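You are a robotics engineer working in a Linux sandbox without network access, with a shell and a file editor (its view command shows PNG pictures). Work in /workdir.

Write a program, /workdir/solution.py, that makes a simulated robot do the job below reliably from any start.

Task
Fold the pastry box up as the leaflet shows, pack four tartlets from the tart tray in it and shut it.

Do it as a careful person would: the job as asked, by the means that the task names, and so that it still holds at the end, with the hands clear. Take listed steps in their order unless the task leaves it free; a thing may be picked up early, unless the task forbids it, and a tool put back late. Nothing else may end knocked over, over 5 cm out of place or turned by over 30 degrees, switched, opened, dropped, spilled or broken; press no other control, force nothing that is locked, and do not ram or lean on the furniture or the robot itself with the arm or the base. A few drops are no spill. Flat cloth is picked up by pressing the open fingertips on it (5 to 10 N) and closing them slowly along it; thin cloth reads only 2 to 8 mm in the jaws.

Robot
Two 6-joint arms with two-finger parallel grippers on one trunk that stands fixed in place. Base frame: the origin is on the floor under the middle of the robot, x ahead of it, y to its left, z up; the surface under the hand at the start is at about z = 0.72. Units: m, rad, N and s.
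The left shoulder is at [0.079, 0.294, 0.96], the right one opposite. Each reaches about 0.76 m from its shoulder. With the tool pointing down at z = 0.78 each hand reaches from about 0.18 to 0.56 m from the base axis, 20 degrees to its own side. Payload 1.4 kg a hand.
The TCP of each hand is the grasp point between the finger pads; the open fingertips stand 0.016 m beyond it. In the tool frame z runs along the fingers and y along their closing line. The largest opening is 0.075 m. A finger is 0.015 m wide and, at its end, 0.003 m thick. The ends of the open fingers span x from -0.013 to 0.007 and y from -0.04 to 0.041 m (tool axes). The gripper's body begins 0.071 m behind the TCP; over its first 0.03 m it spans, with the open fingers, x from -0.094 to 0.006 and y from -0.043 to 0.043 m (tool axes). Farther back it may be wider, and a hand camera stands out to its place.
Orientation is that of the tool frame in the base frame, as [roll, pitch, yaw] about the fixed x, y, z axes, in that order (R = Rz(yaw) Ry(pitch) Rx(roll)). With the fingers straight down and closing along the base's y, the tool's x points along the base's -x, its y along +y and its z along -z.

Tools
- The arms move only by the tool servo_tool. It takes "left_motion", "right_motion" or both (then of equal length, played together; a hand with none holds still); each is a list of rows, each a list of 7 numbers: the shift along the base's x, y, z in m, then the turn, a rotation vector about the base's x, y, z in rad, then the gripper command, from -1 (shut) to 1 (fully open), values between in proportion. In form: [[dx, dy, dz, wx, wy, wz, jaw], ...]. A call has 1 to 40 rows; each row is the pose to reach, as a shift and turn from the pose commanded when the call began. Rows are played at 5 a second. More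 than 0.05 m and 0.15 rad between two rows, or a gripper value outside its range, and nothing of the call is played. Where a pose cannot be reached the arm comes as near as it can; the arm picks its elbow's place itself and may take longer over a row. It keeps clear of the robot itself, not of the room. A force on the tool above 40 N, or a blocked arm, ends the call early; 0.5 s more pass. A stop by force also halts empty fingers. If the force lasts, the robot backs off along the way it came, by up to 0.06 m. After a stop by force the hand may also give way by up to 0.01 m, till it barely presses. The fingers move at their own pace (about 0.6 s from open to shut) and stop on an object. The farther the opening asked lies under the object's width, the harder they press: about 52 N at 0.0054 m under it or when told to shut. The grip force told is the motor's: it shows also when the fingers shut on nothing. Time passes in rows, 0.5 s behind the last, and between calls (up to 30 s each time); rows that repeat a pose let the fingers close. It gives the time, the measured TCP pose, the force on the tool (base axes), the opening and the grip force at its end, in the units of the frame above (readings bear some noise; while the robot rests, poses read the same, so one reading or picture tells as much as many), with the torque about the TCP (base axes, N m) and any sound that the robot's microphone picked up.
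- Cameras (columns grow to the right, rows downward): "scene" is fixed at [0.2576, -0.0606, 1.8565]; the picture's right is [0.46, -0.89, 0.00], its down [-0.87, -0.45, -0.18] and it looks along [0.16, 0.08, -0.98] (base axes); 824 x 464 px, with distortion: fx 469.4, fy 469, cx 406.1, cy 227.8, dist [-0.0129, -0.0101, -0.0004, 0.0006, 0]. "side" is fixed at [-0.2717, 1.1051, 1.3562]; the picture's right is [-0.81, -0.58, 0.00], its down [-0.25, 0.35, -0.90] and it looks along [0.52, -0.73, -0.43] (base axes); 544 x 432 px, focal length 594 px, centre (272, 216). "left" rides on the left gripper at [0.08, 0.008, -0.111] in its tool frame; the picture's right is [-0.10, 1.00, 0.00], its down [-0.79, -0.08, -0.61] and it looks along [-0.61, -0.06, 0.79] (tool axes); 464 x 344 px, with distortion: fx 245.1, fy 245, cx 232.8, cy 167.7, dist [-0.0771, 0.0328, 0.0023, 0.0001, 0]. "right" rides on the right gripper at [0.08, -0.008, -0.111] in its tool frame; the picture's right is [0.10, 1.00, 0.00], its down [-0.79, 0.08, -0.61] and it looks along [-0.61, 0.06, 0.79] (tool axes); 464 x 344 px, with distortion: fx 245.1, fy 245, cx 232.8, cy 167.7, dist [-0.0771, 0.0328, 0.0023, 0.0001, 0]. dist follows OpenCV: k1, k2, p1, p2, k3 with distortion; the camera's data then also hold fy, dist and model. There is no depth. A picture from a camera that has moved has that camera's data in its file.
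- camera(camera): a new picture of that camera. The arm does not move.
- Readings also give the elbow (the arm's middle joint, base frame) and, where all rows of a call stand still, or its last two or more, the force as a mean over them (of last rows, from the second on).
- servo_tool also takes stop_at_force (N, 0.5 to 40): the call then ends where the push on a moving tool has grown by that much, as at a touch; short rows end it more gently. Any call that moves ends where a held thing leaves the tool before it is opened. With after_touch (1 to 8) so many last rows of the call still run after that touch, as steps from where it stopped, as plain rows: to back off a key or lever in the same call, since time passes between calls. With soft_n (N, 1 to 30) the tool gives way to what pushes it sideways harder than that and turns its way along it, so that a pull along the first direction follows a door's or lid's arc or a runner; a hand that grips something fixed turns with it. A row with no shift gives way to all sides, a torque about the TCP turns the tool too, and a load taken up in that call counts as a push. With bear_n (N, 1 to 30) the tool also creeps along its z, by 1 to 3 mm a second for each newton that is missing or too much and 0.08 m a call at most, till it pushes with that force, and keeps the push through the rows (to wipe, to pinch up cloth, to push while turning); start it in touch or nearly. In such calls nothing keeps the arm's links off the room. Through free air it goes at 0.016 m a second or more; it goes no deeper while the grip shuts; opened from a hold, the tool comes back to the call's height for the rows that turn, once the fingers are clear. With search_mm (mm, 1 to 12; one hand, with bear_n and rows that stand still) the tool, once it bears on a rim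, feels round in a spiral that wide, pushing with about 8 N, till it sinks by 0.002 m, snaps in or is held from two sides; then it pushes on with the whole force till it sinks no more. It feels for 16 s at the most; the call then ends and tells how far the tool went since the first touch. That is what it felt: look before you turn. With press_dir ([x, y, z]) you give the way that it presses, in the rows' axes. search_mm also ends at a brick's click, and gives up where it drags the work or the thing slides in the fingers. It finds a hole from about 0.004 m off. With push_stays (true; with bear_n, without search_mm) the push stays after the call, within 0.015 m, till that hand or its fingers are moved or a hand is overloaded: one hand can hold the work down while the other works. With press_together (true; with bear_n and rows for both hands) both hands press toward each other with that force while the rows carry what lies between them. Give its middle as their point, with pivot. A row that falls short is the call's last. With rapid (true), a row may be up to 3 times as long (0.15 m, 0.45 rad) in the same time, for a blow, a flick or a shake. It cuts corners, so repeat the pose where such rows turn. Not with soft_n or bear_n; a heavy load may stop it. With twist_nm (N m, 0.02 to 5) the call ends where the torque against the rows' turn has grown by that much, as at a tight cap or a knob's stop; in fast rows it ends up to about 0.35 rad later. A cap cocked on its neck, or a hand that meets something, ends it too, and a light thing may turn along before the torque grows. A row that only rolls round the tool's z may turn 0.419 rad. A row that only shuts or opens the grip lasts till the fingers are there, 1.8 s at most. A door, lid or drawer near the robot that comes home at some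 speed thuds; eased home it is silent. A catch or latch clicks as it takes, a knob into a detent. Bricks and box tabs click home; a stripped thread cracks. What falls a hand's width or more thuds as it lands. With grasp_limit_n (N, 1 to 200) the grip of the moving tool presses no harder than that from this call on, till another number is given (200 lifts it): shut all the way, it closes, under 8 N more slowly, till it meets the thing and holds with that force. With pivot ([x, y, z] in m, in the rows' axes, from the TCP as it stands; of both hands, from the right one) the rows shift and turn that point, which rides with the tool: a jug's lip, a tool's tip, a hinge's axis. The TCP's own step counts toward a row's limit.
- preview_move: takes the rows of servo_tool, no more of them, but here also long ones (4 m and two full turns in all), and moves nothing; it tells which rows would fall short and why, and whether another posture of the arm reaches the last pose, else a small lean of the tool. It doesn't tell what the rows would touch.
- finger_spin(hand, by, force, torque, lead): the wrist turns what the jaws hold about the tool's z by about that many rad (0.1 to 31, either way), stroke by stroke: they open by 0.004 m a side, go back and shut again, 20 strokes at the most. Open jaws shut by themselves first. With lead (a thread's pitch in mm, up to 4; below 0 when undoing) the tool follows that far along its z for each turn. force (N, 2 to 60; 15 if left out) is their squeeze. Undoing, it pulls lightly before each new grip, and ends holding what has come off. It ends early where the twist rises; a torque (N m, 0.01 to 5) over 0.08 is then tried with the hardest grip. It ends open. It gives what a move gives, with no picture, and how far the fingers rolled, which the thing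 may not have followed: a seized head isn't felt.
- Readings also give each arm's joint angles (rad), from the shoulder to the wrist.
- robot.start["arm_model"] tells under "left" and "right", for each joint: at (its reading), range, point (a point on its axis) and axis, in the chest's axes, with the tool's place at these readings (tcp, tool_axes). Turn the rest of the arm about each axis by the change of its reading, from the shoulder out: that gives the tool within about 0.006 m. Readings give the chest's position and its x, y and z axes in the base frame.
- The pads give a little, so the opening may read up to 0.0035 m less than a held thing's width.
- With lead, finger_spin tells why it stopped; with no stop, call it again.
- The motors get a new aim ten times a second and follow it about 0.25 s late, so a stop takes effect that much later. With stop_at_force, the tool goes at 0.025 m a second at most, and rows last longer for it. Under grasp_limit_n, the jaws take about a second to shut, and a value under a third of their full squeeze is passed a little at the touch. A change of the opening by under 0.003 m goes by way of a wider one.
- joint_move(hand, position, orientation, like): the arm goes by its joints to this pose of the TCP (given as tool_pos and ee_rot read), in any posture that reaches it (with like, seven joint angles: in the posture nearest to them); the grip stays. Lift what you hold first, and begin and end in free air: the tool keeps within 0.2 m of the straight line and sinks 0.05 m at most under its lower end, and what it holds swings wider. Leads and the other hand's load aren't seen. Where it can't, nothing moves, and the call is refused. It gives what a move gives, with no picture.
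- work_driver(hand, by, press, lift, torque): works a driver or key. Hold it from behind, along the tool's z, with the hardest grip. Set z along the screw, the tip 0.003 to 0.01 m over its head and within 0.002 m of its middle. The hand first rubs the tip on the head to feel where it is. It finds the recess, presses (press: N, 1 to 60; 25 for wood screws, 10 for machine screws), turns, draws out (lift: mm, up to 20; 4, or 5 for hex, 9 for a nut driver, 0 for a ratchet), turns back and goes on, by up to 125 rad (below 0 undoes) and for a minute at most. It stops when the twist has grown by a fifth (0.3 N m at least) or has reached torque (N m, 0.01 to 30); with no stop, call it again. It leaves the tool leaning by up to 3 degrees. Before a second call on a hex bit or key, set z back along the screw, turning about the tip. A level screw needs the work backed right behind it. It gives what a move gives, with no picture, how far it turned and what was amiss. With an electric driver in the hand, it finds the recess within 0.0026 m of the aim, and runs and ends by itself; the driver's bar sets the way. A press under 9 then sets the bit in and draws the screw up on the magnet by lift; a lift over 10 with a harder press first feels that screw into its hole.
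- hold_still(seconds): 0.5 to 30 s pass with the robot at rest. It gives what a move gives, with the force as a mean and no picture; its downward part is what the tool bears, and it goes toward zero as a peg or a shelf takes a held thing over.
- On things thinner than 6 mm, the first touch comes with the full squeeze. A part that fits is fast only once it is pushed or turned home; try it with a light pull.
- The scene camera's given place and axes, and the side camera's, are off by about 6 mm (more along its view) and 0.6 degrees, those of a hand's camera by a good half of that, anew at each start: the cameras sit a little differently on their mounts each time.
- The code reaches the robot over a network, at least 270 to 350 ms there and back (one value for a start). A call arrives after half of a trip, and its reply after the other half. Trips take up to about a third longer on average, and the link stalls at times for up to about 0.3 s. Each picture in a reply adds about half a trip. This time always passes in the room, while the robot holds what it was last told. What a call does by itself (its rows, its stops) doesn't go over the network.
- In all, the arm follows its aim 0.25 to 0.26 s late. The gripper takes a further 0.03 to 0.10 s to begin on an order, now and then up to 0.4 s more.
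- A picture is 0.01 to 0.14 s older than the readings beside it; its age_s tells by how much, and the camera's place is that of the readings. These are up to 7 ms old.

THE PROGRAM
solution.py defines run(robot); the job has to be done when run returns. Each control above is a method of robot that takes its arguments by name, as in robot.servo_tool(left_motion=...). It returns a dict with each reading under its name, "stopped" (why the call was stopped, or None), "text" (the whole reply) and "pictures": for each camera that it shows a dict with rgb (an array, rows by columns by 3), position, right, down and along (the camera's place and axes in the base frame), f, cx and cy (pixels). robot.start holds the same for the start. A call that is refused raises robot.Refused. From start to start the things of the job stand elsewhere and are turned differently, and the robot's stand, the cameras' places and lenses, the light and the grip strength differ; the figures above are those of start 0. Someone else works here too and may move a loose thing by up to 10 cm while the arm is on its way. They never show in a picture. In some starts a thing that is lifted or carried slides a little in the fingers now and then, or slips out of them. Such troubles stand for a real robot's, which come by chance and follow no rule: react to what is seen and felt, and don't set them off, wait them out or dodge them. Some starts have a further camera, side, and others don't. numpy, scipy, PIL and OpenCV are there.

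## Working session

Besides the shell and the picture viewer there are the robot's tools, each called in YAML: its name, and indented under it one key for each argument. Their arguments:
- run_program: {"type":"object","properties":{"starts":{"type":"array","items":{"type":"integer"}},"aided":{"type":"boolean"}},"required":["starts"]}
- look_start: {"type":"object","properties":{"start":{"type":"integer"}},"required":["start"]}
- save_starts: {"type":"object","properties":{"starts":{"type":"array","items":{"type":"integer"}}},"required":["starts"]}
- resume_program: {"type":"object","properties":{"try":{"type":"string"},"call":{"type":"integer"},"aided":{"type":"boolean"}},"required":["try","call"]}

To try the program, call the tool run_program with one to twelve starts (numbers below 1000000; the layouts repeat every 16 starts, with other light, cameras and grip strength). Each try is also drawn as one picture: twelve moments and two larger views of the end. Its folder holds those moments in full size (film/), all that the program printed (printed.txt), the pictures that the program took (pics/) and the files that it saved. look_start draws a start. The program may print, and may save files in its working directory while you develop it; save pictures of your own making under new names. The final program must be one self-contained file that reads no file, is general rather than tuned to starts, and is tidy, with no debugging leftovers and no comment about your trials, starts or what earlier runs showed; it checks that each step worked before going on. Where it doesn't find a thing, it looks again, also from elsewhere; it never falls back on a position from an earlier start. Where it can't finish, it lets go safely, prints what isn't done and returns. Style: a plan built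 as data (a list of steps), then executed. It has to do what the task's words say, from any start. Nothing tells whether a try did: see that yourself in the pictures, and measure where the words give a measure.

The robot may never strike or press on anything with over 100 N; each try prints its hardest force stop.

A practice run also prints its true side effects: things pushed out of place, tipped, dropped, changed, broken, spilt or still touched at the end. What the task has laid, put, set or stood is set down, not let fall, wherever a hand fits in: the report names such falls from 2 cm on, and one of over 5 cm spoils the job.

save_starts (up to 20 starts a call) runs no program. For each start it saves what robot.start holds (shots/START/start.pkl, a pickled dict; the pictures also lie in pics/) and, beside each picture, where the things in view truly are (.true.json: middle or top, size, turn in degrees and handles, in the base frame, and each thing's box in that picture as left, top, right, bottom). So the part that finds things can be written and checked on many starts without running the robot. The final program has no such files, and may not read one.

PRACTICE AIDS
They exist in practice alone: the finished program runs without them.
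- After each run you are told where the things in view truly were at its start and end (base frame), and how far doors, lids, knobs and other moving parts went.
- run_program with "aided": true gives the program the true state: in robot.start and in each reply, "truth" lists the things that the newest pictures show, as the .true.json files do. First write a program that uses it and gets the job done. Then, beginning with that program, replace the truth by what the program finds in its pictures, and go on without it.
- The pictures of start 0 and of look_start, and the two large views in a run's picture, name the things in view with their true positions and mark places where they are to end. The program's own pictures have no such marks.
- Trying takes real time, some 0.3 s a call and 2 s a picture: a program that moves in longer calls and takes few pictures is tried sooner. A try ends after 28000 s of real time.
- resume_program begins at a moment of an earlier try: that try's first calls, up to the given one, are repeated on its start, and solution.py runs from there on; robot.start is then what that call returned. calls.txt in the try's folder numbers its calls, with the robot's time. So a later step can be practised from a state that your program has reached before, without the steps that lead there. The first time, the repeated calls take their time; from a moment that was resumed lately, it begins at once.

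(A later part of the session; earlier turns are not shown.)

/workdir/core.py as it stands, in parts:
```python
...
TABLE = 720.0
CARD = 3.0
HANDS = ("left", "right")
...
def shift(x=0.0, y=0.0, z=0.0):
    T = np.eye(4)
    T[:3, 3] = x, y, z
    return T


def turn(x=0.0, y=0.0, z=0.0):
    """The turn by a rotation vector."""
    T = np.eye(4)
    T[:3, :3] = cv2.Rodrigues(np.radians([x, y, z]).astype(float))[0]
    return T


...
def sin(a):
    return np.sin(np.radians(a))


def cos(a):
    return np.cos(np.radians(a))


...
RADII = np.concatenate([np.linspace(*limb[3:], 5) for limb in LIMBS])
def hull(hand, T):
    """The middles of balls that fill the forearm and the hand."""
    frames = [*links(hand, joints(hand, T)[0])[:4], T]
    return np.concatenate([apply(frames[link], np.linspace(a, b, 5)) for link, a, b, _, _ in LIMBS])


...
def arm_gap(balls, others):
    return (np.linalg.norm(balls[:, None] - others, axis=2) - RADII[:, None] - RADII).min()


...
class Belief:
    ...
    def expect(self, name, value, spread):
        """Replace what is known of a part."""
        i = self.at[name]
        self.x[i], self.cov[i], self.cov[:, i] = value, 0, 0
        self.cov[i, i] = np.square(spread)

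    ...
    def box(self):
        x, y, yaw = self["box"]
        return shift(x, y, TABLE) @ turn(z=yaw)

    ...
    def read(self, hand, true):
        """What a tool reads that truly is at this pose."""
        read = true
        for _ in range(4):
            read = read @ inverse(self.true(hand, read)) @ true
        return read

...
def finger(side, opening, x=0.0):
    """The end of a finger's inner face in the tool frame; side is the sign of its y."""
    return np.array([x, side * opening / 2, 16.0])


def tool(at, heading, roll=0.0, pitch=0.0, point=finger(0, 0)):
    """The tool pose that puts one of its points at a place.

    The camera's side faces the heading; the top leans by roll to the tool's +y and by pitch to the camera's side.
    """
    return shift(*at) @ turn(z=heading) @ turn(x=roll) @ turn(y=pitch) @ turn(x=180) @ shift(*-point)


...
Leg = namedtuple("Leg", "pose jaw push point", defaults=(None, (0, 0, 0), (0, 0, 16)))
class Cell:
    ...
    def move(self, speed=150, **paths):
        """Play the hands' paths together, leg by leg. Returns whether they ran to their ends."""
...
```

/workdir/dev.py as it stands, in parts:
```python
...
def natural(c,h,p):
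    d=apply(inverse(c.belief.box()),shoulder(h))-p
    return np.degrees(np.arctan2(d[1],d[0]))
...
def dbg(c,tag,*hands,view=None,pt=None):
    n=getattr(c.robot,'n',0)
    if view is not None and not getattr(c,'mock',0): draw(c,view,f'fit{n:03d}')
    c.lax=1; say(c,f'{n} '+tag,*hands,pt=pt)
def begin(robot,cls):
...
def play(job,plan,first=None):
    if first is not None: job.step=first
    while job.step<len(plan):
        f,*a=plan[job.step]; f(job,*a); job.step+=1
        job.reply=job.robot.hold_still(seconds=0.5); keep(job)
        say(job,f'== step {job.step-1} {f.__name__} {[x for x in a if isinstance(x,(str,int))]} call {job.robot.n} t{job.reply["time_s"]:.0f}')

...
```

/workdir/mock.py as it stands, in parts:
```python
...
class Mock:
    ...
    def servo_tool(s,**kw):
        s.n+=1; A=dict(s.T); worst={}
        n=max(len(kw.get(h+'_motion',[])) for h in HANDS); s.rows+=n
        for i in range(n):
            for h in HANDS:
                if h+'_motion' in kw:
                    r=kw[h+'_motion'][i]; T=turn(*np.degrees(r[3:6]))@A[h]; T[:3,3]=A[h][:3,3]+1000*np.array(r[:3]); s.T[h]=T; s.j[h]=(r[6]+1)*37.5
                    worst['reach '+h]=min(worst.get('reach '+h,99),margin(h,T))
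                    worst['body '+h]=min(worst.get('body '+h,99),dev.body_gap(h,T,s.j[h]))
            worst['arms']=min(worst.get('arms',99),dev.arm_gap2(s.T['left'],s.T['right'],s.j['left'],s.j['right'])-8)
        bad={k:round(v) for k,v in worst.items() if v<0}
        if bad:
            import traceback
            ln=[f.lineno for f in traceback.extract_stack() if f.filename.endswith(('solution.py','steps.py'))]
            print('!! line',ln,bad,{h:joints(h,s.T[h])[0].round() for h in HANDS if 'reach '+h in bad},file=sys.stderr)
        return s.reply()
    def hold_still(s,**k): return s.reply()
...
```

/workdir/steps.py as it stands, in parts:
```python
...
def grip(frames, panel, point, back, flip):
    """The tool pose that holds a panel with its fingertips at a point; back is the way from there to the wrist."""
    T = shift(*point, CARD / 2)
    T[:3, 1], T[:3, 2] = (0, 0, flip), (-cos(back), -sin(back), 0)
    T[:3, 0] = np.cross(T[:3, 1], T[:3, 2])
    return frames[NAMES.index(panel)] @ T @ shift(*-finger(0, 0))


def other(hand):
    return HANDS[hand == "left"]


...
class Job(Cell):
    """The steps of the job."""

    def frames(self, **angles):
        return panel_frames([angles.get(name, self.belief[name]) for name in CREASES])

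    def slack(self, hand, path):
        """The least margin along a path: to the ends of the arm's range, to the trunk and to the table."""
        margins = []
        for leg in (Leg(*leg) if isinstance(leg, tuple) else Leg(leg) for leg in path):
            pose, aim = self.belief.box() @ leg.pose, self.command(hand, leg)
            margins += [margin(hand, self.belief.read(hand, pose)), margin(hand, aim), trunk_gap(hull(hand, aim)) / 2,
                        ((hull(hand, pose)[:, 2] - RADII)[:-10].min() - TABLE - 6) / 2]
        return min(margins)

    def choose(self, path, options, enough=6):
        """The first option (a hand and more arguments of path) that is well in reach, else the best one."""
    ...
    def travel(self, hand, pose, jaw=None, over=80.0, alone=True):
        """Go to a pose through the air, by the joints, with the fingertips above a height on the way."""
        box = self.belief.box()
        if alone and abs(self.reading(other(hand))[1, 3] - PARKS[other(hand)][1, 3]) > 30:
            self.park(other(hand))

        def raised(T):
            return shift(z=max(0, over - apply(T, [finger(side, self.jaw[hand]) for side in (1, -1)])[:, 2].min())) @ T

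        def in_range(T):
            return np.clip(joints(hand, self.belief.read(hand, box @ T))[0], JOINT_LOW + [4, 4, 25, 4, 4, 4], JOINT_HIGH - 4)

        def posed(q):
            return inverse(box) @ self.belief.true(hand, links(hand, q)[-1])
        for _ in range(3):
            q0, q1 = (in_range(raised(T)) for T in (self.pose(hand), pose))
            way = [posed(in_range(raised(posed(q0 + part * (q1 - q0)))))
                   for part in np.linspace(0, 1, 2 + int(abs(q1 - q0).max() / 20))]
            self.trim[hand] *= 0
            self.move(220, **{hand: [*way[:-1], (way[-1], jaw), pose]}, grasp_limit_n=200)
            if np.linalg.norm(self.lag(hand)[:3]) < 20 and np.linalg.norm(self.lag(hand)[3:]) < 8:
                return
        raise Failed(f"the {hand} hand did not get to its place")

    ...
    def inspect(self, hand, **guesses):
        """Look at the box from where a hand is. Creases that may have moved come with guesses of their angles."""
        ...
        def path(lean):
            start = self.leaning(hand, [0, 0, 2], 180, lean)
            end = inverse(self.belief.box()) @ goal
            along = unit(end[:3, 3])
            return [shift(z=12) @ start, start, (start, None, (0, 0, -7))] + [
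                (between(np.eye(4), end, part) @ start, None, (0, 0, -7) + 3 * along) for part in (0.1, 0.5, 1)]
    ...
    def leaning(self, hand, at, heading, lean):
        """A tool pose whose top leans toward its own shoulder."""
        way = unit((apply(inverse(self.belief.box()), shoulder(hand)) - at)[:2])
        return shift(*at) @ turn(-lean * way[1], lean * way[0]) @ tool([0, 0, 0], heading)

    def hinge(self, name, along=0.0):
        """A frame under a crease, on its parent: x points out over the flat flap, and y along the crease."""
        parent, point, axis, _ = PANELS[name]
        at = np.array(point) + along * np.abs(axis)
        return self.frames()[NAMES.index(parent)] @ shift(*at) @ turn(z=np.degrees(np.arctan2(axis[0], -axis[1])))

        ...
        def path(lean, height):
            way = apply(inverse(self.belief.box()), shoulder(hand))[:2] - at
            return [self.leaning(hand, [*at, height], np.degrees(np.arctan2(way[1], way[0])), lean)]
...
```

View /workdir/runs/051_start6/film.png

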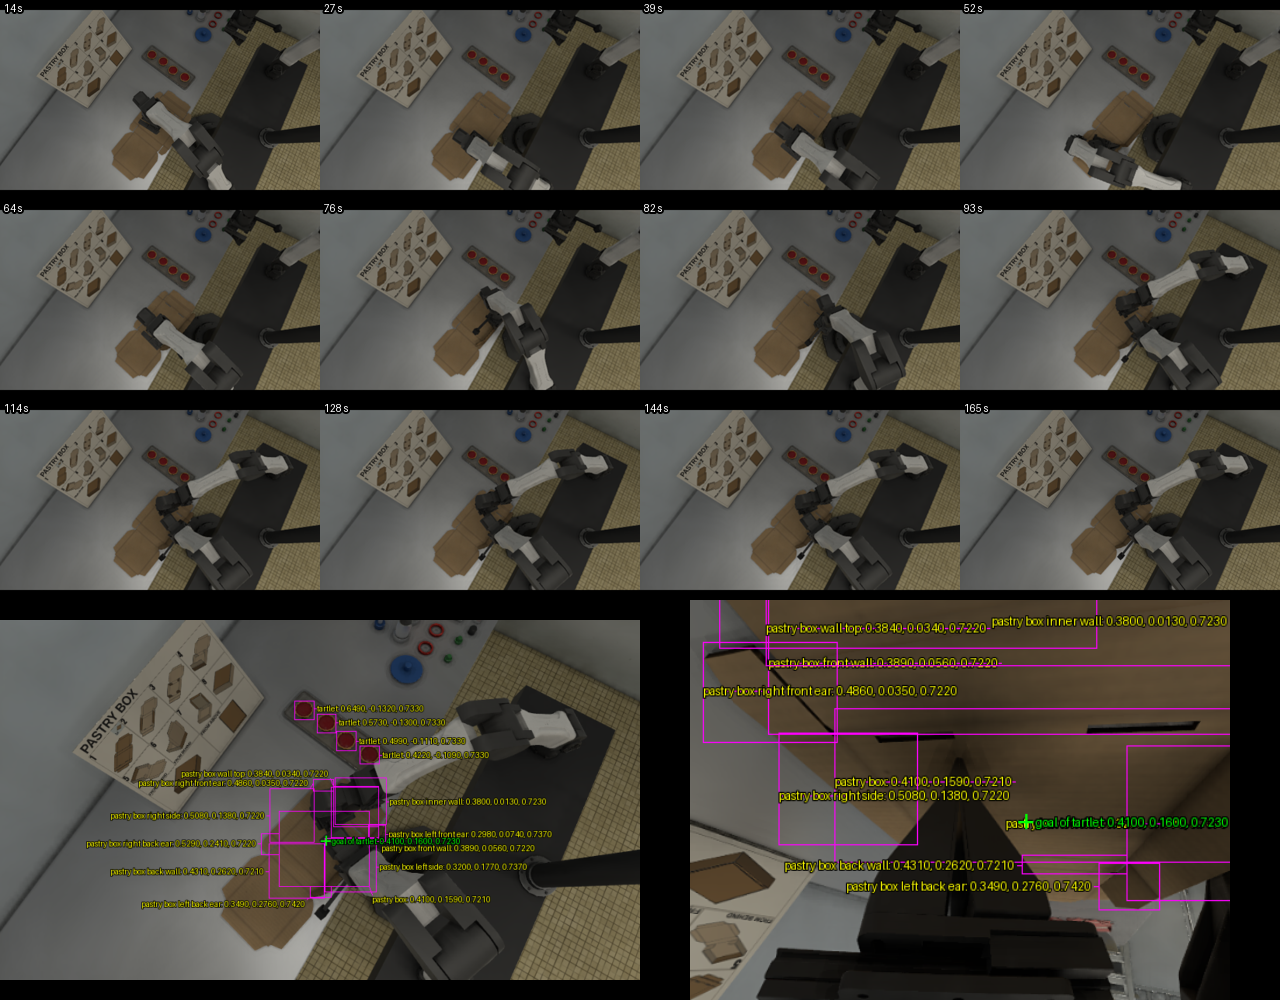

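```bash
cd /workdir && cat > solution.py <<'EOF'
import sys; sys.path.insert(0,'/workdir')
from dev import *
from steps import *
def leg(c,a,heading,pitch,z=0,press=12,d=43,r=25,jaw=None,lean=None):
    A=np.array([-d,3.]); P=lambda r:np.array([r*cos(a)+1.5*sin(a),1.5+r*sin(a)-1.5*cos(a)])-A
    t=P(r); l=np.degrees(np.arctan2(t[1],t[0])) if lean is None else lean
    u=np.array([cos(l),sin(l)]); j=max(P(r)@u,P(37)@u) if jaw is None else jaw
    inner=finger(-1 if heading==90 else 1,j,3)
    pose=shift(-d,0,z)@turn(y=-l)@tool([0,0,0],heading,0,pitch,inner)
    return Leg(c.hinge('LS',0)@pose,j,(0,0,-press),inner)
def run(robot):
    c=begin(robot,Job)
    if c.mock: c.belief.expect('box',[400,180,0],1)
    hand,*how=c.choose(lambda *h:[leg(c,a,*h) for a in (60,100,135,170)],[(h,hd,p) for p in (0,15,-15,30,-30) for h in HANDS for hd in (90,270)])
    c.travel(hand,leg(c,56,*how,z=55,press=0,jaw=75,lean=10).pose,75,over=50)
    c.inspect(hand)
    c.move(70,**{hand:[leg(c,56,*how,z=5,press=0,jaw=75,lean=10),leg(c,56,*how,z=0,jaw=75,lean=10)]})
    dbg(c,'pinned',hand)
    for goal,hold in ((105,10),(135,0),(160,0),(178,0),(178,5)):
        c.move(80,**{hand:[leg(c,a,*how) for a in np.linspace(70,goal,6)]})
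        dbg(c,f'at {goal}',hand)
        if hold: c.reply=c.robot.hold_still(seconds=hold); dbg(c,'held',hand)
        c.move(80,**{hand:[leg(c,a,*how) for a in np.linspace(goal,100,4)]+[leg(c,90,*how,jaw=75)]})
        dbg(c,'released',hand)
    c.move(80,**{hand:[leg(c,90,*how,jaw=75,z=60,press=0)]})
    c.reply=c.robot.hold_still(seconds=20); dbg(c,'later')
EOF
python3 mock.py 6 2>&1 | head
```

```text
choose left 90 0 slack 13
start 6 calls 14 rows 106
```

resume_program:
  try: "050_start6"
  call: 43
  aided: true

```text
start 6: the program ran to its end; ended at 154 s after 17 calls; force stops 1, the hardest at 40 N; side effects: none; picture: runs/052_start6/film.png
truly, at the start (base frame, m): pastry box middle [0.465, 0.142, 0.721], turned -3.0 degrees; tartlet middle [0.422, -0.109, 0.733], turned -98.0 degrees; pastry box inside top [0.465, 0.144, 0.723], turned -3.0 degrees; tartlet middle [0.499, -0.111, 0.733], turned -75.0 degrees; tartlet middle [0.649, -0.132, 0.733], turned -29.0 degrees; tartlet middle [0.573, -0.13, 0.733], turned -52.0 degrees; pastry box left front ear middle [0.359, 0.042, 0.721], turned to 0.0 degrees (shut 90.0, open 0.0); pastry box left side middle [0.365, 0.148, 0.721], turned to 0.0 degrees (shut 90.0, open 0.0); pastry box inner wall middle [0.456, -0.006, 0.721], turned to 0.0 degrees (shut 90.0, open 0.0); pastry box wall top middle [0.457, 0.015, 0.721], turned to 0.0 degrees (shut 90.0, open 0.0); pastry box left back ear middle [0.371, 0.252, 0.721], turned to 0.0 degrees (shut 90.0, open 0.0); tart tray middle [0.536, -0.12, 0.724], turned -98.0 degrees; pastry box front wall middle [0.459, 0.037, 0.721], turned to -0.0 degrees (shut 90.0, open 0.0); pastry box back wall middle [0.47, 0.247, 0.721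], turned to -0.0 degrees (shut 90.0, open 0.0); hopper lid middle [0.46, -0.407, 0.736], turned -90.0 degrees; pastry box right front ear middle [0.558, 0.031, 0.721], turned to 0.0 degrees (shut 90.0, open 0.0)
truly, at the end (base frame, m): pastry box middle [0.432, 0.156, 0.721], turned -9.0 degrees; tartlet middle [0.422, -0.109, 0.733], turned -98.0 degrees; pastry box inside top [0.432, 0.158, 0.723], turned -9.0 degrees; tartlet middle [0.499, -0.111, 0.733], turned -75.0 degrees; tartlet middle [0.649, -0.132, 0.733], turned -29.0 degrees; tartlet middle [0.573, -0.13, 0.733], turned -52.0 degrees; pastry box left side middle [0.337, 0.172, 0.733], turned to 36.2 degrees (shut 90.0, open 0.0); pastry box left back ear middle [0.359, 0.271, 0.74], turned to 28.1 degrees (shut 90.0, open 0.0); pastry box left front ear middle [0.32, 0.067, 0.732], turned to 0.1 degrees (shut 90.0, open 0.0); pastry box back wall middle [0.449, 0.26, 0.721], turned to 0.0 degrees (shut 90.0, open 0.0); pastry box front wall middle [0.415, 0.052, 0.722], turned to 0.9 degrees (shut 90.0, open 0.0); pastry box wall top middle [0.411, 0.03, 0.722], turned to 0.2 degrees (shut 90.0, open 0.0); pastry box inner wall middle [0.408, 0.009, 0.723], turned to 0.0 degrees (shut 90.0, open 0.0); pastry box right side middle [0.531, 0.14, 0.722], turned to 0.9 degrees (shut 90.0, open 0.0); pastry box left lid wing middle [0.376, 0.376, 0.722], turned to 1.5 degrees (shut 90.0, open 0.0); pastry box right back ear middle [0.547, 0.243, 0.722], turned to 0.2 degrees (shut 90.0, open 0.0)
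truly, parts that move: pastry box left front ear turns from 90 (shut) to 0 (open) degrees: 0 at the start, 0 to 0.1 on the way, 0.1 at the end; pastry box left side turns from 90 (shut) to 0 (open) degrees: 0 at the start, 0 to 74.5 on the way, 36.2 at the end; pastry box inner wall turns from 90 (shut) to 0 (open) degrees: 0 at the start, 0 to 0 on the way, 0 at the end; pastry box wall top turns from 90 (shut) to 0 (open) degrees: 0 at the start, 0 to 0.2 on the way, 0.2 at the end; pastry box left back ear turns from 90 (shut) to 0 (open) degrees: 0 at the start, 0 to 28.1 on the way, 28.1 at the end; pastry box front wall turns from 90 (shut) to 0 (open) degrees: -0 at the start, -0 to 2.3 on the way, 0.9 at the end; pastry box back wall turns from 90 (shut) to 0 (open) degrees: -0 at the start, -1 to 4.8 on the way, 0 at the end; pastry box right front ear turns from 90 (shut) to 0 (open) degrees: 0 at the start, 0 to 1.3 on the way, 0.8 at the end
resumed 050_start6/state_0043.pkl 0.0055
choose left 90 0 slack 17
45 see 0.78 d1.4  | box 16 -8 2 y-3 t0 LS55 LBE28 BW-1 FW1 RS1 RFE1 
46 pinned | l -80.7 5.6 7.0 F -1 -1 13 w74.9 | box 16 -8 1 y-3 t0 LS55 LBE28 FW1 RS1 RFE1 
47 at 105 | l -71.3 7.4 11.6 F -2 -0 9 w47.7 | box 22 -7 1 y-3 t0 LS74 LBE28 RS1 RFE1 
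48 held | l -71.1 7.4 11.5 F -2 -1 10 w47.7 | box 22 -7 1 y-3 t0 LS74 LBE28 RS1 RFE1 
49 released | l -83.3 7.5 18.3 F 4 -1 9 w74.2 | box 22 -7 1 y-3 t0 LS55 LBE28 RS1 RFE1 
50 at 135 | l -75.1 8.9 9.0 F -2 -1 8 w32.6 g3 | box 36 -4 1 y-1 t0 LS55 LBE28 RFE1 
51 released | l -91.8 8.2 19.0 F 2 -1 10 w74.4 | box 37 -4 1 y-1 t0 LS54 LBE28 
52 at 160 | l -77.3 8.8 11.6 F 1 -1 13 w23.2 g10 | box 37 -5 1 y-3 t0 LS54 LBE28 RFE1 
53 released | l -88.2 8.6 18.3 F 3 1 11 w74.4 | box 39 -5 1 y-2 t0 LS51 LBE28 
54 at 178 | l -80.8 8.8 7.2 F -1 0 20 w22.1 g17 | box 39 -6 4 y-3 t2 LS35 LBE28 
  !! 55 stopped in row 4 (left hand): the force on the tool passed its limit at 40 N (the readings
55 released | l -78.9 7.4 7.8 F 1 0 -0 w37.1 | box 38 -7 1 y-4 t0 LS42 LBE28 FW1 
56 at 178 | l -80.4 9.5 4.4 F -1 1 22 w22.4 g25 | box 41 -7 12 y-4 t7 LS28 LBE28 BW2 FW1 
57 held | l -80.8 8.8 4.5 F -2 0 21 w22.3 g25 | box 41 -7 12 y-4 t7 LS28 LBE28 BW2 FW1 
58 released | l -94.4 9.7 18.6 F 1 -0 10 w74.0 | box 40 -7 28 y-4 t19 LS19 LBE28 BW5 FW2 LW2 LID2 
60 later | box 46 -6 1 y-3 t0 LS36 LBE28 LW2
```

```bash
cd /workdir && cat > solution.py <<'EOF'
import sys; sys.path.insert(0,'/workdir')
from dev import *
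from steps import *
def run(robot):
    c=begin(robot,Job)
    if c.mock: c.belief.expect('box',[400,180,0],1); c.belief.expect('LS',56,1)
    def held(angle, flip, pitch, y):
        return grip(c.frames(LS=angle), 'LS', (-95, y), 90 + (90 + pitch), flip) @ shift(-3)
    hand,*how=c.choose(lambda *h:[held(a,*h) for a in (78,100,130,150)],[(h,f,p,y) for p in (0,15,-15,30,-30) for y in (0,-40,40) for h in HANDS for f in (1,-1)],3)
    near=held(78,*how)
    c.travel(hand,shift(-6,0,50)@near,46,over=50)
    c.inspect(hand)
    near=held(78,*how)
    c.move(60,**{hand:[shift(-6)@near,(near,0),near]})
    dbg(c,'clamped',hand)
    a=78
    for goal,hold in ((105,10),(130,0),(150,0),(150,6)):
        c.move(80,**{hand:[(held(x,*how),0) for x in np.linspace(a,goal,6)]})
        dbg(c,f'at {goal}',hand)
        if hold: c.reply=c.robot.hold_still(seconds=hold); dbg(c,'held',hand)
        T=held(80,*how)
        c.move(80,**{hand:[held(x,*how) for x in np.linspace(goal,80,4)]+[(T,44),T]})
        dbg(c,'released',hand); a=80
        c.move(60,**{hand:[(T,0),T]})
    c.move(60,**{hand:[(T,44),T,shift(z=50)@T]})
    c.reply=c.robot.hold_still(seconds=20); dbg(c,'later')
EOF
python3 mock.py 6 2>&1 | head
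```

```text
!! line [18] {'reach left': -11} {'left': array([ -4.,  79.,  62.,  97.,  72., -92.])}
!! line [22] {'reach left': -11} {'left': array([ -7.,  22., 149.,  -4.,  76., -97.])}
!! line [18] {'reach left': -11} {'left': array([ -4.,  79.,  62.,  97.,  72., -92.])}
!! line [22] {'reach left': -11} {'left': array([ -7.,  22., 149.,  -4.,  76., -97.])}
choose left -1 -15 0 slack -11
start 6 calls 16 rows 128
```

resume_program:
  try: "050_start6"
  call: 43
  aided: true

```text
start 6: the program ran to its end; ended at 164 s after 19 calls; force stops 0; side effects: none; picture: runs/053_start6/film.png
truly, at the start (base frame, m): pastry box middle [0.465, 0.142, 0.721], turned -3.0 degrees; tartlet middle [0.422, -0.109, 0.733], turned -98.0 degrees; pastry box inside top [0.465, 0.144, 0.723], turned -3.0 degrees; tartlet middle [0.499, -0.111, 0.733], turned -75.0 degrees; tartlet middle [0.649, -0.132, 0.733], turned -29.0 degrees; tartlet middle [0.573, -0.13, 0.733], turned -52.0 degrees; pastry box left front ear middle [0.359, 0.042, 0.721], turned to 0.0 degrees (shut 90.0, open 0.0); pastry box left side middle [0.365, 0.148, 0.721], turned to 0.0 degrees (shut 90.0, open 0.0); pastry box inner wall middle [0.456, -0.006, 0.721], turned to 0.0 degrees (shut 90.0, open 0.0); pastry box wall top middle [0.457, 0.015, 0.721], turned to 0.0 degrees (shut 90.0, open 0.0); pastry box left back ear middle [0.371, 0.252, 0.721], turned to 0.0 degrees (shut 90.0, open 0.0); tart tray middle [0.536, -0.12, 0.724], turned -98.0 degrees; pastry box front wall middle [0.459, 0.037, 0.721], turned to -0.0 degrees (shut 90.0, open 0.0); pastry box back wall middle [0.47, 0.247, 0.721], turned to -0.0 degrees (shut 90.0, open 0.0); hopper lid middle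 [0.46, -0.407, 0.736], turned -90.0 degrees; pastry box right front ear middle [0.558, 0.031, 0.721], turned to 0.0 degrees (shut 90.0, open 0.0)
truly, at the end (base frame, m): pastry box middle [0.365, 0.166, 0.722], turned -7.0 degrees; tartlet middle [0.422, -0.109, 0.733], turned -98.0 degrees; pastry box inside top [0.365, 0.168, 0.723], turned -7.0 degrees; tartlet middle [0.499, -0.111, 0.733], turned -75.0 degrees; tartlet middle [0.649, -0.132, 0.733], turned -29.0 degrees; tartlet middle [0.573, -0.13, 0.733], turned -52.0 degrees; pastry box left side middle [0.283, 0.175, 0.74], turned to 85.2 degrees (shut 90.0, open 0.0); pastry box left back ear middle [0.293, 0.279, 0.74], turned to -2.8 degrees (shut 90.0, open 0.0); pastry box left front ear middle [0.27, 0.07, 0.74], turned to -1.2 degrees (shut 90.0, open 0.0); pastry box back wall middle [0.377, 0.271, 0.722], turned to -0.1 degrees (shut 90.0, open 0.0); pastry box front wall middle [0.353, 0.061, 0.722], turned to 0.5 degrees (shut 90.0, open 0.0); pastry box wall top middle [0.351, 0.04, 0.722], turned to 0.2 degrees (shut 90.0, open 0.0); pastry box inner wall middle [0.348, 0.018, 0.722], turned to 0.0 degrees (shut 90.0, open 0.0); pastry box right side middle [0.465, 0.155, 0.722], turned to 1.2 degrees (shut 90.0, open 0.0); pastry box left lid wing middle [0.298, 0.383, 0.722], turned to 0.1 degrees (shut 90.0, open 0.0); pastry box right back ear middle [0.476, 0.258, 0.722], turned to 0.3 degrees (shut 90.0, open 0.0)
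truly, parts that move: pastry box left front ear turns from 90 (shut) to 0 (open) degrees: 0 at the start, -16.4 to 0 on the way, -1.2 at the end; pastry box left side turns from 90 (shut) to 0 (open) degrees: 0 at the start, 0 to 143.8 on the way, 85.2 at the end; pastry box inner wall turns from 90 (shut) to 0 (open) degrees: 0 at the start, 0 to 0 on the way, 0 at the end; pastry box wall top turns from 90 (shut) to 0 (open) degrees: 0 at the start, 0 to 0.2 on the way, 0.2 at the end; pastry box left back ear turns from 90 (shut) to 0 (open) degrees: 0 at the start, -19 to 28.1 on the way, -2.8 at the end; pastry box front wall turns from 90 (shut) to 0 (open) degrees: -0 at the start, -0 to 1.2 on the way, 0.5 at the end; pastry box back wall turns from 90 (shut) to 0 (open) degrees: -0 at the start, -4.9 to 0.3 on the way, -0.1 at the end; pastry box right front ear turns from 90 (shut) to 0 (open) degrees: 0 at the start, 0 to 1.3 on the way, 0.9 at the end
resumed 050_start6/state_0043.pkl 0.0055
choose left -1 -15 0 slack -10
45 see 0.96 d1.4  | box 18 -10 2 y-2 t0 LS55 LBE28 BW-1 FW1 RS1 
46 clamped | l -79.6 1.3 17.2 F -0 -0 2 w1.8 g59 | box 25 -10 2 y-2 t0 LS76 LBE28 FW1 RS1 
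47 at 105 | l -73.6 1.7 17.6 F 0 -0 0 w1.8 g59 | box 24 -10 4 y-2 t0 LS103 LBE28 BW-5 RS1 
48 held | l -73.6 2.3 17.2 F -0 -1 2 w1.8 g60 | box 24 -10 4 y-2 t0 LS103 LBE26 BW-4 RS1 
49 released | l -84.4 2.4 13.8 F 0 -0 0 w43.6 | box 23 -10 1 y-2 t0 LS58 LBE26 RS1 
51 at 130 | l -69.1 3.2 11.8 F -2 -1 2 w2.1 g59 | box 22 -9 3 y-2 t1 LS127 LBE5 BW-3 RFE1 
52 released | l -85.6 1.3 14.5 F -2 -2 1 w44.2 | box 19 -12 2 y-2 t0 LS66 LBE16 
54 at 150 | l -38.5 -0.5 5.1 F -12 1 21 w2.2 g58 | box 52 -13 1 y-1 t0 LS136 LFE-2 RS1 RFE1 left hand out of reach, : row 11 (row 11: joint 4 at its end (1 is at the shoulder); short by 0.002 m and 0.07
55 released | l -38.6 -0.6 4.8 F -13 1 22 w2.2 g59 | box 52 -13 1 y-1 t0 LS136 LBE-1 LFE-2 RS1 RFE1 left hand out of reach, : row 1 (row 1: joint 4 at its end (1 is at the shoulder); short by 0.007 m and 0.07 r
57 at 150 | l -81.9 0.8 8.9 F -9 0 20 w2.3 g58 | box 2 -11 1 y-2 t0 LS142 LBE-8 LFE-8 RS1 left hand out of reach, : row 11 (row 11: joint 4 at its end (1 is at the shoulder); short by 0.004 m and 0.14
58 held | l -81.1 0.6 8.1 F -9 2 19 w2.3 g59 | box 2 -11 1 y-2 t0 LS143 LBE-18 LFE-15 RS1 
59 released | l -81.1 0.4 7.7 F -12 2 26 w2.3 g60 | box 3 -10 1 y-2 t0 LS144 LBE-19 LFE-16 RS1 left hand out of reach, : row 1 (row 1: joint 4 at its end (1 is at the shoulder); short by 0.012 m and 0.122 
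62 later | box -20 -5 2 y-0 t0 LS85 LBE-3 LFE-1 RS1
```

```bash
cd /workdir && mkdir -p old && cp steps.py old/steps_v1.py && python3 - <<'EOF'
import re
s=open('steps.py').read()
s=s.replace('''    def slack(self, hand, path):
        """The least margin along a path: to the ends of the arm's range, to the trunk and to the table."""
        margins = []
''','''    def slack(self, hand, path):
        """The least margin along a path: to the ends of the arm's range, the trunk, the table and a holding hand."""
        margins, holder = [], self.holds.get(other(hand))
''').replace('''                        ((hull(hand, pose)[:, 2] - RADII)[:-10].min() - TABLE - 6) / 2]
''','''                        ((hull(hand, pose)[:, 2] - RADII)[:-10].min() - TABLE - 6) / 2]
            if holder is not None:
                margins += [arm_gap(hull(hand, T), holder) / 2 - 5 for T in (pose, aim)]
''').replace("if alone and abs(","if alone and other(hand) not in self.holds and abs(").replace('''    """The steps of the job."""
''','''    """The steps of the job."""
    holds = {}
''')
open('steps.py','w').write(s)
EOF
cat > solution.py <<'EOF'
import sys; sys.path.insert(0,'/workdir')
from dev import *
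from steps import *
def pin(c,hand,at,press=18):
    def path(heading,lean):
        T=c.leaning(hand,[*at,CARD],heading,lean)
        return [Leg(shift(z=60)@T,0),shift(z=3)@T,Leg(T,0,(0,0,-press))]
    nat=natural(c,hand,np.array([*at,0.]))
    _,*how=c.choose(path,[(hand,h,l) for l in (35,45) for h in (180,nat,200,160)])
    c.travel(hand,path(*how)[0].pose,0)
    c.inspect(hand)
    c.move(80,**{hand:path(*how)[1:]})
    c.holds={hand:hull(hand,c.belief.box()@c.pose(hand))}
    dbg(c,'pinned',hand)
def lift(c,hand,name,along,N=4,L=37):
    def leg(x,z,push,heading,pitch):
        outer=finger(1 if heading==90 else -1,75,0)
        H=c.hinge(name,along)
        return Leg(H@shift(x,0,z)@turn(y=6)@tool([0,0,0],heading,0,pitch,outer),75,H[:3,:3]@np.array([push[0],0,push[1]]),outer)
    def path(*how):
        return [leg(L+8,50,(0,0),*how),leg(L+8,3,(0,0),*how),leg(L+8,0,(0,-5),*how),leg(L,0,(-N-2,-5),*how),leg(L,0,(-N,-1),*how)]+[
            leg(L*cos(a),L*sin(a),-N*min(1,1.6-a/60)*np.array([cos(a),sin(a)]),*how) for a in (10,20,30,45,60,70)]
    _,*how=c.choose(path,[(hand,h,p) for p in (0,10,-10,20,-20,30,-30) for h in (90,270)])
    c.travel(hand,path(*how)[0].pose,75,over=50)
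    c.inspect(hand)
    legs=path(*how); pt=legs[0].point
    c.move(70,**{hand:legs[1:3]}); dbg(c,'down',hand,pt=pt)
    c.move(50,**{hand:legs[3:4]}); dbg(c,'in',hand,pt=pt)
    for l in legs[4:]:
        c.move(50,**{hand:[l]}); dbg(c,'arc',hand,pt=pt)
    c.move(80,**{hand:[leg(L+8,25,(0,0),*how),leg(L+8,60,(0,0),*how)]}); dbg(c,'off',hand,pt=pt)
def run(robot):
    c=begin(robot,Job)
    if c.mock: c.belief.expect('box',[400,180,0],1)
    play(c,[0,0,(pin,'right',(0,-50)),(lift,'left','LS',40),(lift,'left','RS',40)],2)
EOF
python3 mock.py 6 2>&1 | head
```

```text
choose right 180 35 slack 23
choose left 90 0 slack 16
choose left 90 0 slack 11
start 6 calls 25 rows 138
```

resume_program:
  try: "039_start6"
  call: 8
  aided: true

```text
start 6: the program ran to its end; ended at 72 s after 31 calls; force stops 0; side effects: tart box is still touched; picture: runs/054_start6/film.png
truly, at the start (base frame, m): pastry box middle [0.465, 0.142, 0.721], turned -3.0 degrees; tartlet middle [0.422, -0.109, 0.733], turned -98.0 degrees; pastry box inside top [0.465, 0.144, 0.723], turned -3.0 degrees; tartlet middle [0.499, -0.111, 0.733], turned -75.0 degrees; tartlet middle [0.649, -0.132, 0.733], turned -29.0 degrees; tartlet middle [0.573, -0.13, 0.733], turned -52.0 degrees; pastry box left front ear middle [0.359, 0.042, 0.721], turned to 0.0 degrees (shut 90.0, open 0.0); pastry box left side middle [0.365, 0.148, 0.721], turned to 0.0 degrees (shut 90.0, open 0.0); pastry box inner wall middle [0.456, -0.006, 0.721], turned to 0.0 degrees (shut 90.0, open 0.0); pastry box wall top middle [0.457, 0.015, 0.721], turned to 0.0 degrees (shut 90.0, open 0.0); pastry box left back ear middle [0.371, 0.252, 0.721], turned to 0.0 degrees (shut 90.0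, open 0.0); tart tray middle [0.536, -0.12, 0.724], turned -98.0 degrees; pastry box front wall middle [0.459, 0.037, 0.721], turned to -0.0 degrees (shut 90.0, open 0.0); pastry box back wall middle [0.47, 0.247, 0.721], turned to -0.0 degrees (shut 90.0, open 0.0); hopper lid middle [0.46, -0.407, 0.736], turned -90.0 degrees; pastry box right front ear middle [0.558, 0.031, 0.721], turned to 0.0 degrees (shut 90.0, open 0.0)
truly, at the end (base frame, m): pastry box middle [0.407, 0.174, 0.721], turned -5.0 degrees; tartlet middle [0.422, -0.109, 0.733], turned -98.0 degrees; pastry box inside top [0.407, 0.175, 0.723], turned -5.0 degrees; tartlet middle [0.499, -0.111, 0.733], turned -75.0 degrees; tartlet middle [0.649, -0.132, 0.733], turned -29.0 degrees; tartlet middle [0.573, -0.13, 0.733], turned -52.0 degrees; pastry box front wall middle [0.397, 0.069, 0.722], turned to 0.1 degrees (shut 90.0, open 0.0); pastry box wall top middle [0.395, 0.047, 0.722], turned to -0.0 degrees (shut 90.0, open 0.0); pastry box inner wall middle [0.393, 0.026, 0.722], turned to -0.0 degrees (shut 90.0, open 0.0); pastry box right side middle [0.507, 0.164, 0.721], turned to 0.0 degrees (shut 90.0, open 0.0); pastry box right back ear middle [0.516, 0.268, 0.722], turned to 0.2 degrees (shut 90.0, open 0.0); pastry box left front ear middle [0.297, 0.078, 0.722], turned to 0.0 degrees (shut 90.0, open 0.0); pastry box left side middle [0.307, 0.183, 0.722], turned to 0.6 degrees (shut 90.0, open 0.0); pastry box right front ear middle [0.496, 0.059, 0.722], turned to 0.0 degrees (shut 90.0, open 0.0); pastry box back wall middle [0.417, 0.278, 0.721], turned to 0.0 degrees (shut 90.0, open 0.0); pastry box right lid wing middle [0.517, 0.372, 0.722], turned to 0.0 degrees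 (shut 90.0, open 0.0)
truly, parts that move: pastry box left front ear turns from 90 (shut) to 0 (open) degrees: 0 at the start, 0 to 0 on the way, 0 at the end; pastry box left side turns from 90 (shut) to 0 (open) degrees: 0 at the start, 0 to 0.6 on the way, 0.6 at the end; pastry box inner wall turns from 90 (shut) to 0 (open) degrees: 0 at the start, 0 to 0 on the way, -0 at the end; pastry box wall top turns from 90 (shut) to 0 (open) degrees: 0 at the start, 0 to 0 on the way, -0 at the end; pastry box left back ear turns from 90 (shut) to 0 (open) degrees: 0 at the start, 0 to 0.3 on the way, 0.3 at the end; pastry box front wall turns from 90 (shut) to 0 (open) degrees: -0 at the start, -0 to 0.1 on the way, 0.1 at the end; pastry box back wall turns from 90 (shut) to 0 (open) degrees: -0 at the start, -0 to -0 on the way, 0 at the end; pastry box right front ear turns from 90 (shut) to 0 (open) degrees: 0 at the start, 0 to 0 on the way, 0 at the end
resumed 039_start6/state_0008.pkl 0.0020
choose right 180 35 slack 22
11 see 0.92 d1.1  | box 11 -6 1 y-1 t0  
12 pinned | r -5.4 -58.5 0.3 F -3 -4 22 w0.1 g41 | box 11 -6 1 y-1 t0  
== step 2 pin ['right'] call 13 t30 | box 11 -6 1 y-1 t0  
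choose left 90 0 slack 12
15 see 0.84 d1.4  | box 15 -8 1 y-2 t0  
16 down | l -133.1 43.2 -2.4 F -0 1 1 w74.0 | box 15 -8 1 y-2 t0  
17 in | l -120.1 45.3 -1.6 F -6 1 2 w74.5 g3 | box 15 -8 1 y-2 t0  
18 arc | l -120.5 44.4 -1.3 F -3 -0 -2 w74.2 g2 | box 15 -8 1 y-2 t0  
19 arc | l -120.3 44.2 0.9 F -2 -1 -5 w74.2 g3 | box 15 -8 1 y-2 t0  
20 arc | l -90.1 42.9 15.4 F -1 0 1 w74.1 | box 15 -8 1 y-2 t0  
21 arc | l -86.0 42.7 20.0 F -0 0 -2 w74.1 | box 15 -8 1 y-2 t0  
22 arc | l -90.2 42.1 25.4 F 0 1 -1 w74.1 | box 15 -8 1 y-2 t0  
23 arc | l -94.2 43.0 30.2 F -3 -1 0 w74.1 | box 15 -8 1 y-2 t0  
24 arc | l -90.5 42.4 33.9 F -2 -1 1 w74.1 | box 15 -8 1 y-2 t0  
25 off | l -129.5 41.2 58.3 F 0 0 -1 w74.1 | box 15 -8 1 y-2 t0  
== step 3 lift ['left', 'LS', 40] call 26 t51 | box 15 -8 1 y-2 t0  
choose left 270 -20 slack 11
28 see 0.88 d1.7  | box 15 -9 1 y-1 t0  
29 down | l 121.5 41.5 -2.3 F 0 1 5 w74.0 | box 15 -9 1 y-1 t0  
30 in | l 114.6 40.6 -3.7 F 3 -1 5 w74.7 g3 | box 15 -9 1 y-1 t0  
31 arc | l 115.9 40.1 -1.1 F 0 -0 0 w74.3 g2 | box 15 -9 1 y-1 t0  
32 arc | l 116.2 39.9 0.1 F 5 1 -2 w74.3 g2 | box 15 -9 1 y-1 t0  
33 arc | l 114.1 42.2 1.7 F 5 1 -2 w74.5 g2 | box 13 -8 1 y-0 t0 RS2 
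34 arc | l 92.5 41.5 4.0 F 1 0 -0 w74.1 | box 12 -7 1 y1 t0  
35 arc | l 80.4 41.0 9.9 F 3 1 -2 w74.1 | box 12 -7 1 y1 t0  
36 arc | l 82.8 42.0 19.9 F -1 0 -1 w74.1 | box 12 -7 1 y1 t0  
37 arc | l 82.5 41.0 24.8 F 2 1 -0 w74.1 | box 12 -7 1 y1 t0  
38 off | l 124.7 41.1 55.9 F -0 1 -0 w74.1 | box 12 -7 1 y1 t0  
== step 4 lift ['left', 'RS', 40] call 39 t72 | box 12 -7 1 y1 t0
```

```bash
cd /workdir && cat > solution.py <<'EOF'
import sys; sys.path.insert(0,'/workdir')
from dev import *
from steps import *
def run(robot):
    c=begin(robot,Job)
    if c.mock: c.belief.expect('box',[400,180,0],1); c.belief.expect('LS',56,1)
    def held(angle, flip, pitch, y):
        return grip(c.frames(LS=angle), 'LS', (-95, y), 90 + (90 + pitch), flip) @ shift(-3)
    hand,*how=c.choose(lambda *h:[held(a,*h) for a in (78,100,124)],[(h,f,p,y) for p in (0,15,-15,30,-30) for y in (0,-40,40) for h in HANDS for f in (1,-1)],3)
    near=held(78,*how)
    c.travel(hand,shift(-6,0,50)@near,46,over=50)
    c.inspect(hand)
    near=held(78,*how)
    c.move(60,**{hand:[shift(-6)@near,(near,0),near]})
    dbg(c,'clamped',hand)
    a=78
    for goal,hold,n in ((124,0,1),(124,0,4),(124,30,1),(124,0,1)):
        c.move(120,**{hand:[(held(x,*how),0) for x in [*np.linspace(a,goal,4)]+[100,80,100,goal]*(n-1)]})
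        dbg(c,f'at {goal}',hand)
        if hold: c.reply=c.robot.hold_still(seconds=hold); dbg(c,'held',hand)
        T=held(80,*how)
        c.move(120,**{hand:[held(x,*how) for x in np.linspace(goal,80,3)]+[(T,60),T]})
        dbg(c,'released',hand); a=80
        c.reply=c.robot.hold_still(seconds=5); dbg(c,'5 s',hand)
        c.move(60,**{hand:[(T,0),T]})
EOF
python3 mock.py 6 2>&1 | head
```

```text
choose left 1 0 0 slack 16
start 6 calls 16 rows 140
```

resume_program:
  try: "050_start6"
  call: 43
  aided: true

```text
start 6: the program ran to its end; ended at 180 s after 21 calls; force stops 0; side effects: tart box left side is still touched; picture: runs/055_start6/film.png
truly, at the start (base frame, m): pastry box middle [0.465, 0.142, 0.721], turned -3.0 degrees; tartlet middle [0.422, -0.109, 0.733], turned -98.0 degrees; pastry box inside top [0.465, 0.144, 0.723], turned -3.0 degrees; tartlet middle [0.499, -0.111, 0.733], turned -75.0 degrees; tartlet middle [0.649, -0.132, 0.733], turned -29.0 degrees; tartlet middle [0.573, -0.13, 0.733], turned -52.0 degrees; pastry box left front ear middle [0.359, 0.042, 0.721], turned to 0.0 degrees (shut 90.0, open 0.0); pastry box left side middle [0.365, 0.148, 0.721], turned to 0.0 degrees (shut 90.0, open 0.0); pastry box inner wall middle [0.456, -0.006, 0.721], turned to 0.0 degrees (shut 90.0, open 0.0); pastry box wall top middle [0.457, 0.015, 0.721], turned to 0.0 degrees (shut 90.0, open 0.0); pastry box left back ear middle [0.371, 0.252, 0.721], turned to 0.0 degrees (shut 90.0, open 0.0); tart tray middle [0.536, -0.12, 0.724], turned -98.0 degrees; pastry box front wall middle [0.459, 0.037, 0.721], turned to -0.0 degrees (shut 90.0, open 0.0); pastry box back wall middle [0.47, 0.247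, 0.721], turned to -0.0 degrees (shut 90.0, open 0.0); hopper lid middle [0.46, -0.407, 0.736], turned -90.0 degrees; pastry box right front ear middle [0.558, 0.031, 0.721], turned to 0.0 degrees (shut 90.0, open 0.0)
truly, at the end (base frame, m): pastry box middle [0.403, 0.16, 0.722], turned -9.0 degrees; tartlet middle [0.422, -0.109, 0.733], turned -98.0 degrees; pastry box inside top [0.404, 0.162, 0.723], turned -9.0 degrees; tartlet middle [0.499, -0.111, 0.733], turned -75.0 degrees; tartlet middle [0.649, -0.132, 0.733], turned -29.0 degrees; tartlet middle [0.573, -0.13, 0.733], turned -52.0 degrees; pastry box left side middle [0.32, 0.173, 0.74], turned to 80.2 degrees (shut 90.0, open 0.0); pastry box left front ear middle [0.303, 0.068, 0.74], turned to -0.4 degrees (shut 90.0, open 0.0); pastry box left back ear middle [0.341, 0.275, 0.741], turned to 16.0 degrees (shut 90.0, open 0.0); pastry box front wall middle [0.387, 0.056, 0.722], turned to 0.9 degrees (shut 90.0, open 0.0); pastry box back wall middle [0.42, 0.264, 0.722], turned to 0.0 degrees (shut 90.0, open 0.0); pastry box wall top middle [0.384, 0.034, 0.722], turned to 0.3 degrees (shut 90.0, open 0.0); pastry box inner wall middle [0.381, 0.013, 0.723], turned to 0.1 degrees (shut 90.0, open 0.0); pastry box right side middle [0.502, 0.145, 0.722], turned to 1.0 degrees (shut 90.0, open 0.0); pastry box right front ear middle [0.486, 0.04, 0.722], turned to 1.1 degrees (shut 90.0, open 0.0); pastry box left lid wing middle [0.345, 0.379, 0.722], turned to 0.2 degrees (shut 90.0, open 0.0)
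truly, parts that move: pastry box left front ear turns from 90 (shut) to 0 (open) degrees: 0 at the start, -0.5 to 0 on the way, -0.4 at the end; pastry box left side turns from 90 (shut) to 0 (open) degrees: 0 at the start, 0 to 121.7 on the way, 80.2 at the end; pastry box inner wall turns from 90 (shut) to 0 (open) degrees: 0 at the start, 0 to 0.1 on the way, 0.1 at the end; pastry box wall top turns from 90 (shut) to 0 (open) degrees: 0 at the start, 0 to 0.3 on the way, 0.3 at the end; pastry box left back ear turns from 90 (shut) to 0 (open) degrees: 0 at the start, 0 to 28.1 on the way, 16 at the end; pastry box front wall turns from 90 (shut) to 0 (open) degrees: -0 at the start, -0 to 1.2 on the way, 0.9 at the end; pastry box back wall turns from 90 (shut) to 0 (open) degrees: -0 at the start, -11.1 to 0.2 on the way, 0 at the end; pastry box right front ear turns from 90 (shut) to 0 (open) degrees: 0 at the start, 0 to 1.4 on the way, 1.1 at the end
resumed 050_start6/state_0043.pkl 0.0055
choose left 1 0 0 slack 21
45 see 0.84 d1.5  | box 19 -6 2 y-2 t0 LS55 LBE28 FW1 BW-1 RS1 RFE1 
46 clamped | l -78.5 -4.7 17.7 F -0 -0 2 w1.9 g59 | box 27 -7 2 y-2 t0 LS76 LBE28 FW1 RS1 RFE1 
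47 at 124 | l -68.4 -3.2 14.4 F -4 1 1 w1.9 g58 | box 23 -5 3 y-2 t1 LS122 LBE11 FW1 BW-6 RS1 RFE1 
48 released | l -84.7 -2.3 14.2 F 0 0 -1 w60.4 | box 20 -4 2 y-2 t0 LS63 LBE22 FW1 RS1 RFE1 
49 5 s | l -84.7 -2.4 14.2 F -1 -0 0 w60.4 | box 20 -4 2 y-2 t0 LS63 LBE22 FW1 RS1 RFE1 
52 at 124 | l -71.0 -1.1 16.4 F -2 1 2 w1.9 g59 | box 22 -4 6 y-2 t2 LS121 LBE21 FW1 BW-11 RS1 RFE1 
53 released | l -85.6 -1.8 12.9 F 0 0 1 w60.2 | box 20 -3 2 y-1 t0 LS68 LBE20 FW1 RS1 RFE1 
54 5 s | l -85.5 -1.9 13.0 F 0 -0 -0 w60.2 | box 20 -3 2 y-1 t0 LS68 LBE20 FW1 RS1 RFE1 
56 at 124 | l -70.7 -0.8 16.1 F -3 -0 1 w1.9 g59 | box 23 -1 7 y-1 t2 LS121 LBE21 BW-11 RS1 RFE1 
57 held | l -71.0 -1.5 15.1 F -0 0 1 w2.3 g59 | box 23 -2 6 y-1 t2 LS121 LBE7 BW-3 RS1 RFE1 
58 released | l -85.1 -2.9 13.9 F 0 0 -0 w60.3 | box 18 -3 2 y-1 t0 LS71 LBE16 RS1 RFE1 
59 5 s | l -85.2 -2.8 13.9 F 0 -1 0 w60.3 | box 18 -3 2 y-1 t0 LS71 LBE16 RS1 RFE1 
61 at 124 | l -71.0 -1.9 13.9 F -3 0 1 w1.9 g59 | box 23 -2 4 y-2 t1 LS121 LBE8 FW1 BW-3 RS1 RFE1 
62 released | l -84.5 -2.1 13.4 F -0 -1 1 w60.2 | box 19 -3 2 y-2 t0 LS71 LBE16 FW1 RS1 RFE1 
63 5 s | l -84.4 -2.2 13.5 F 0 -1 -1 w60.2 | box 19 -3 2 y-2 t0 LS71 LBE16 FW1 RS1 RFE1
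```

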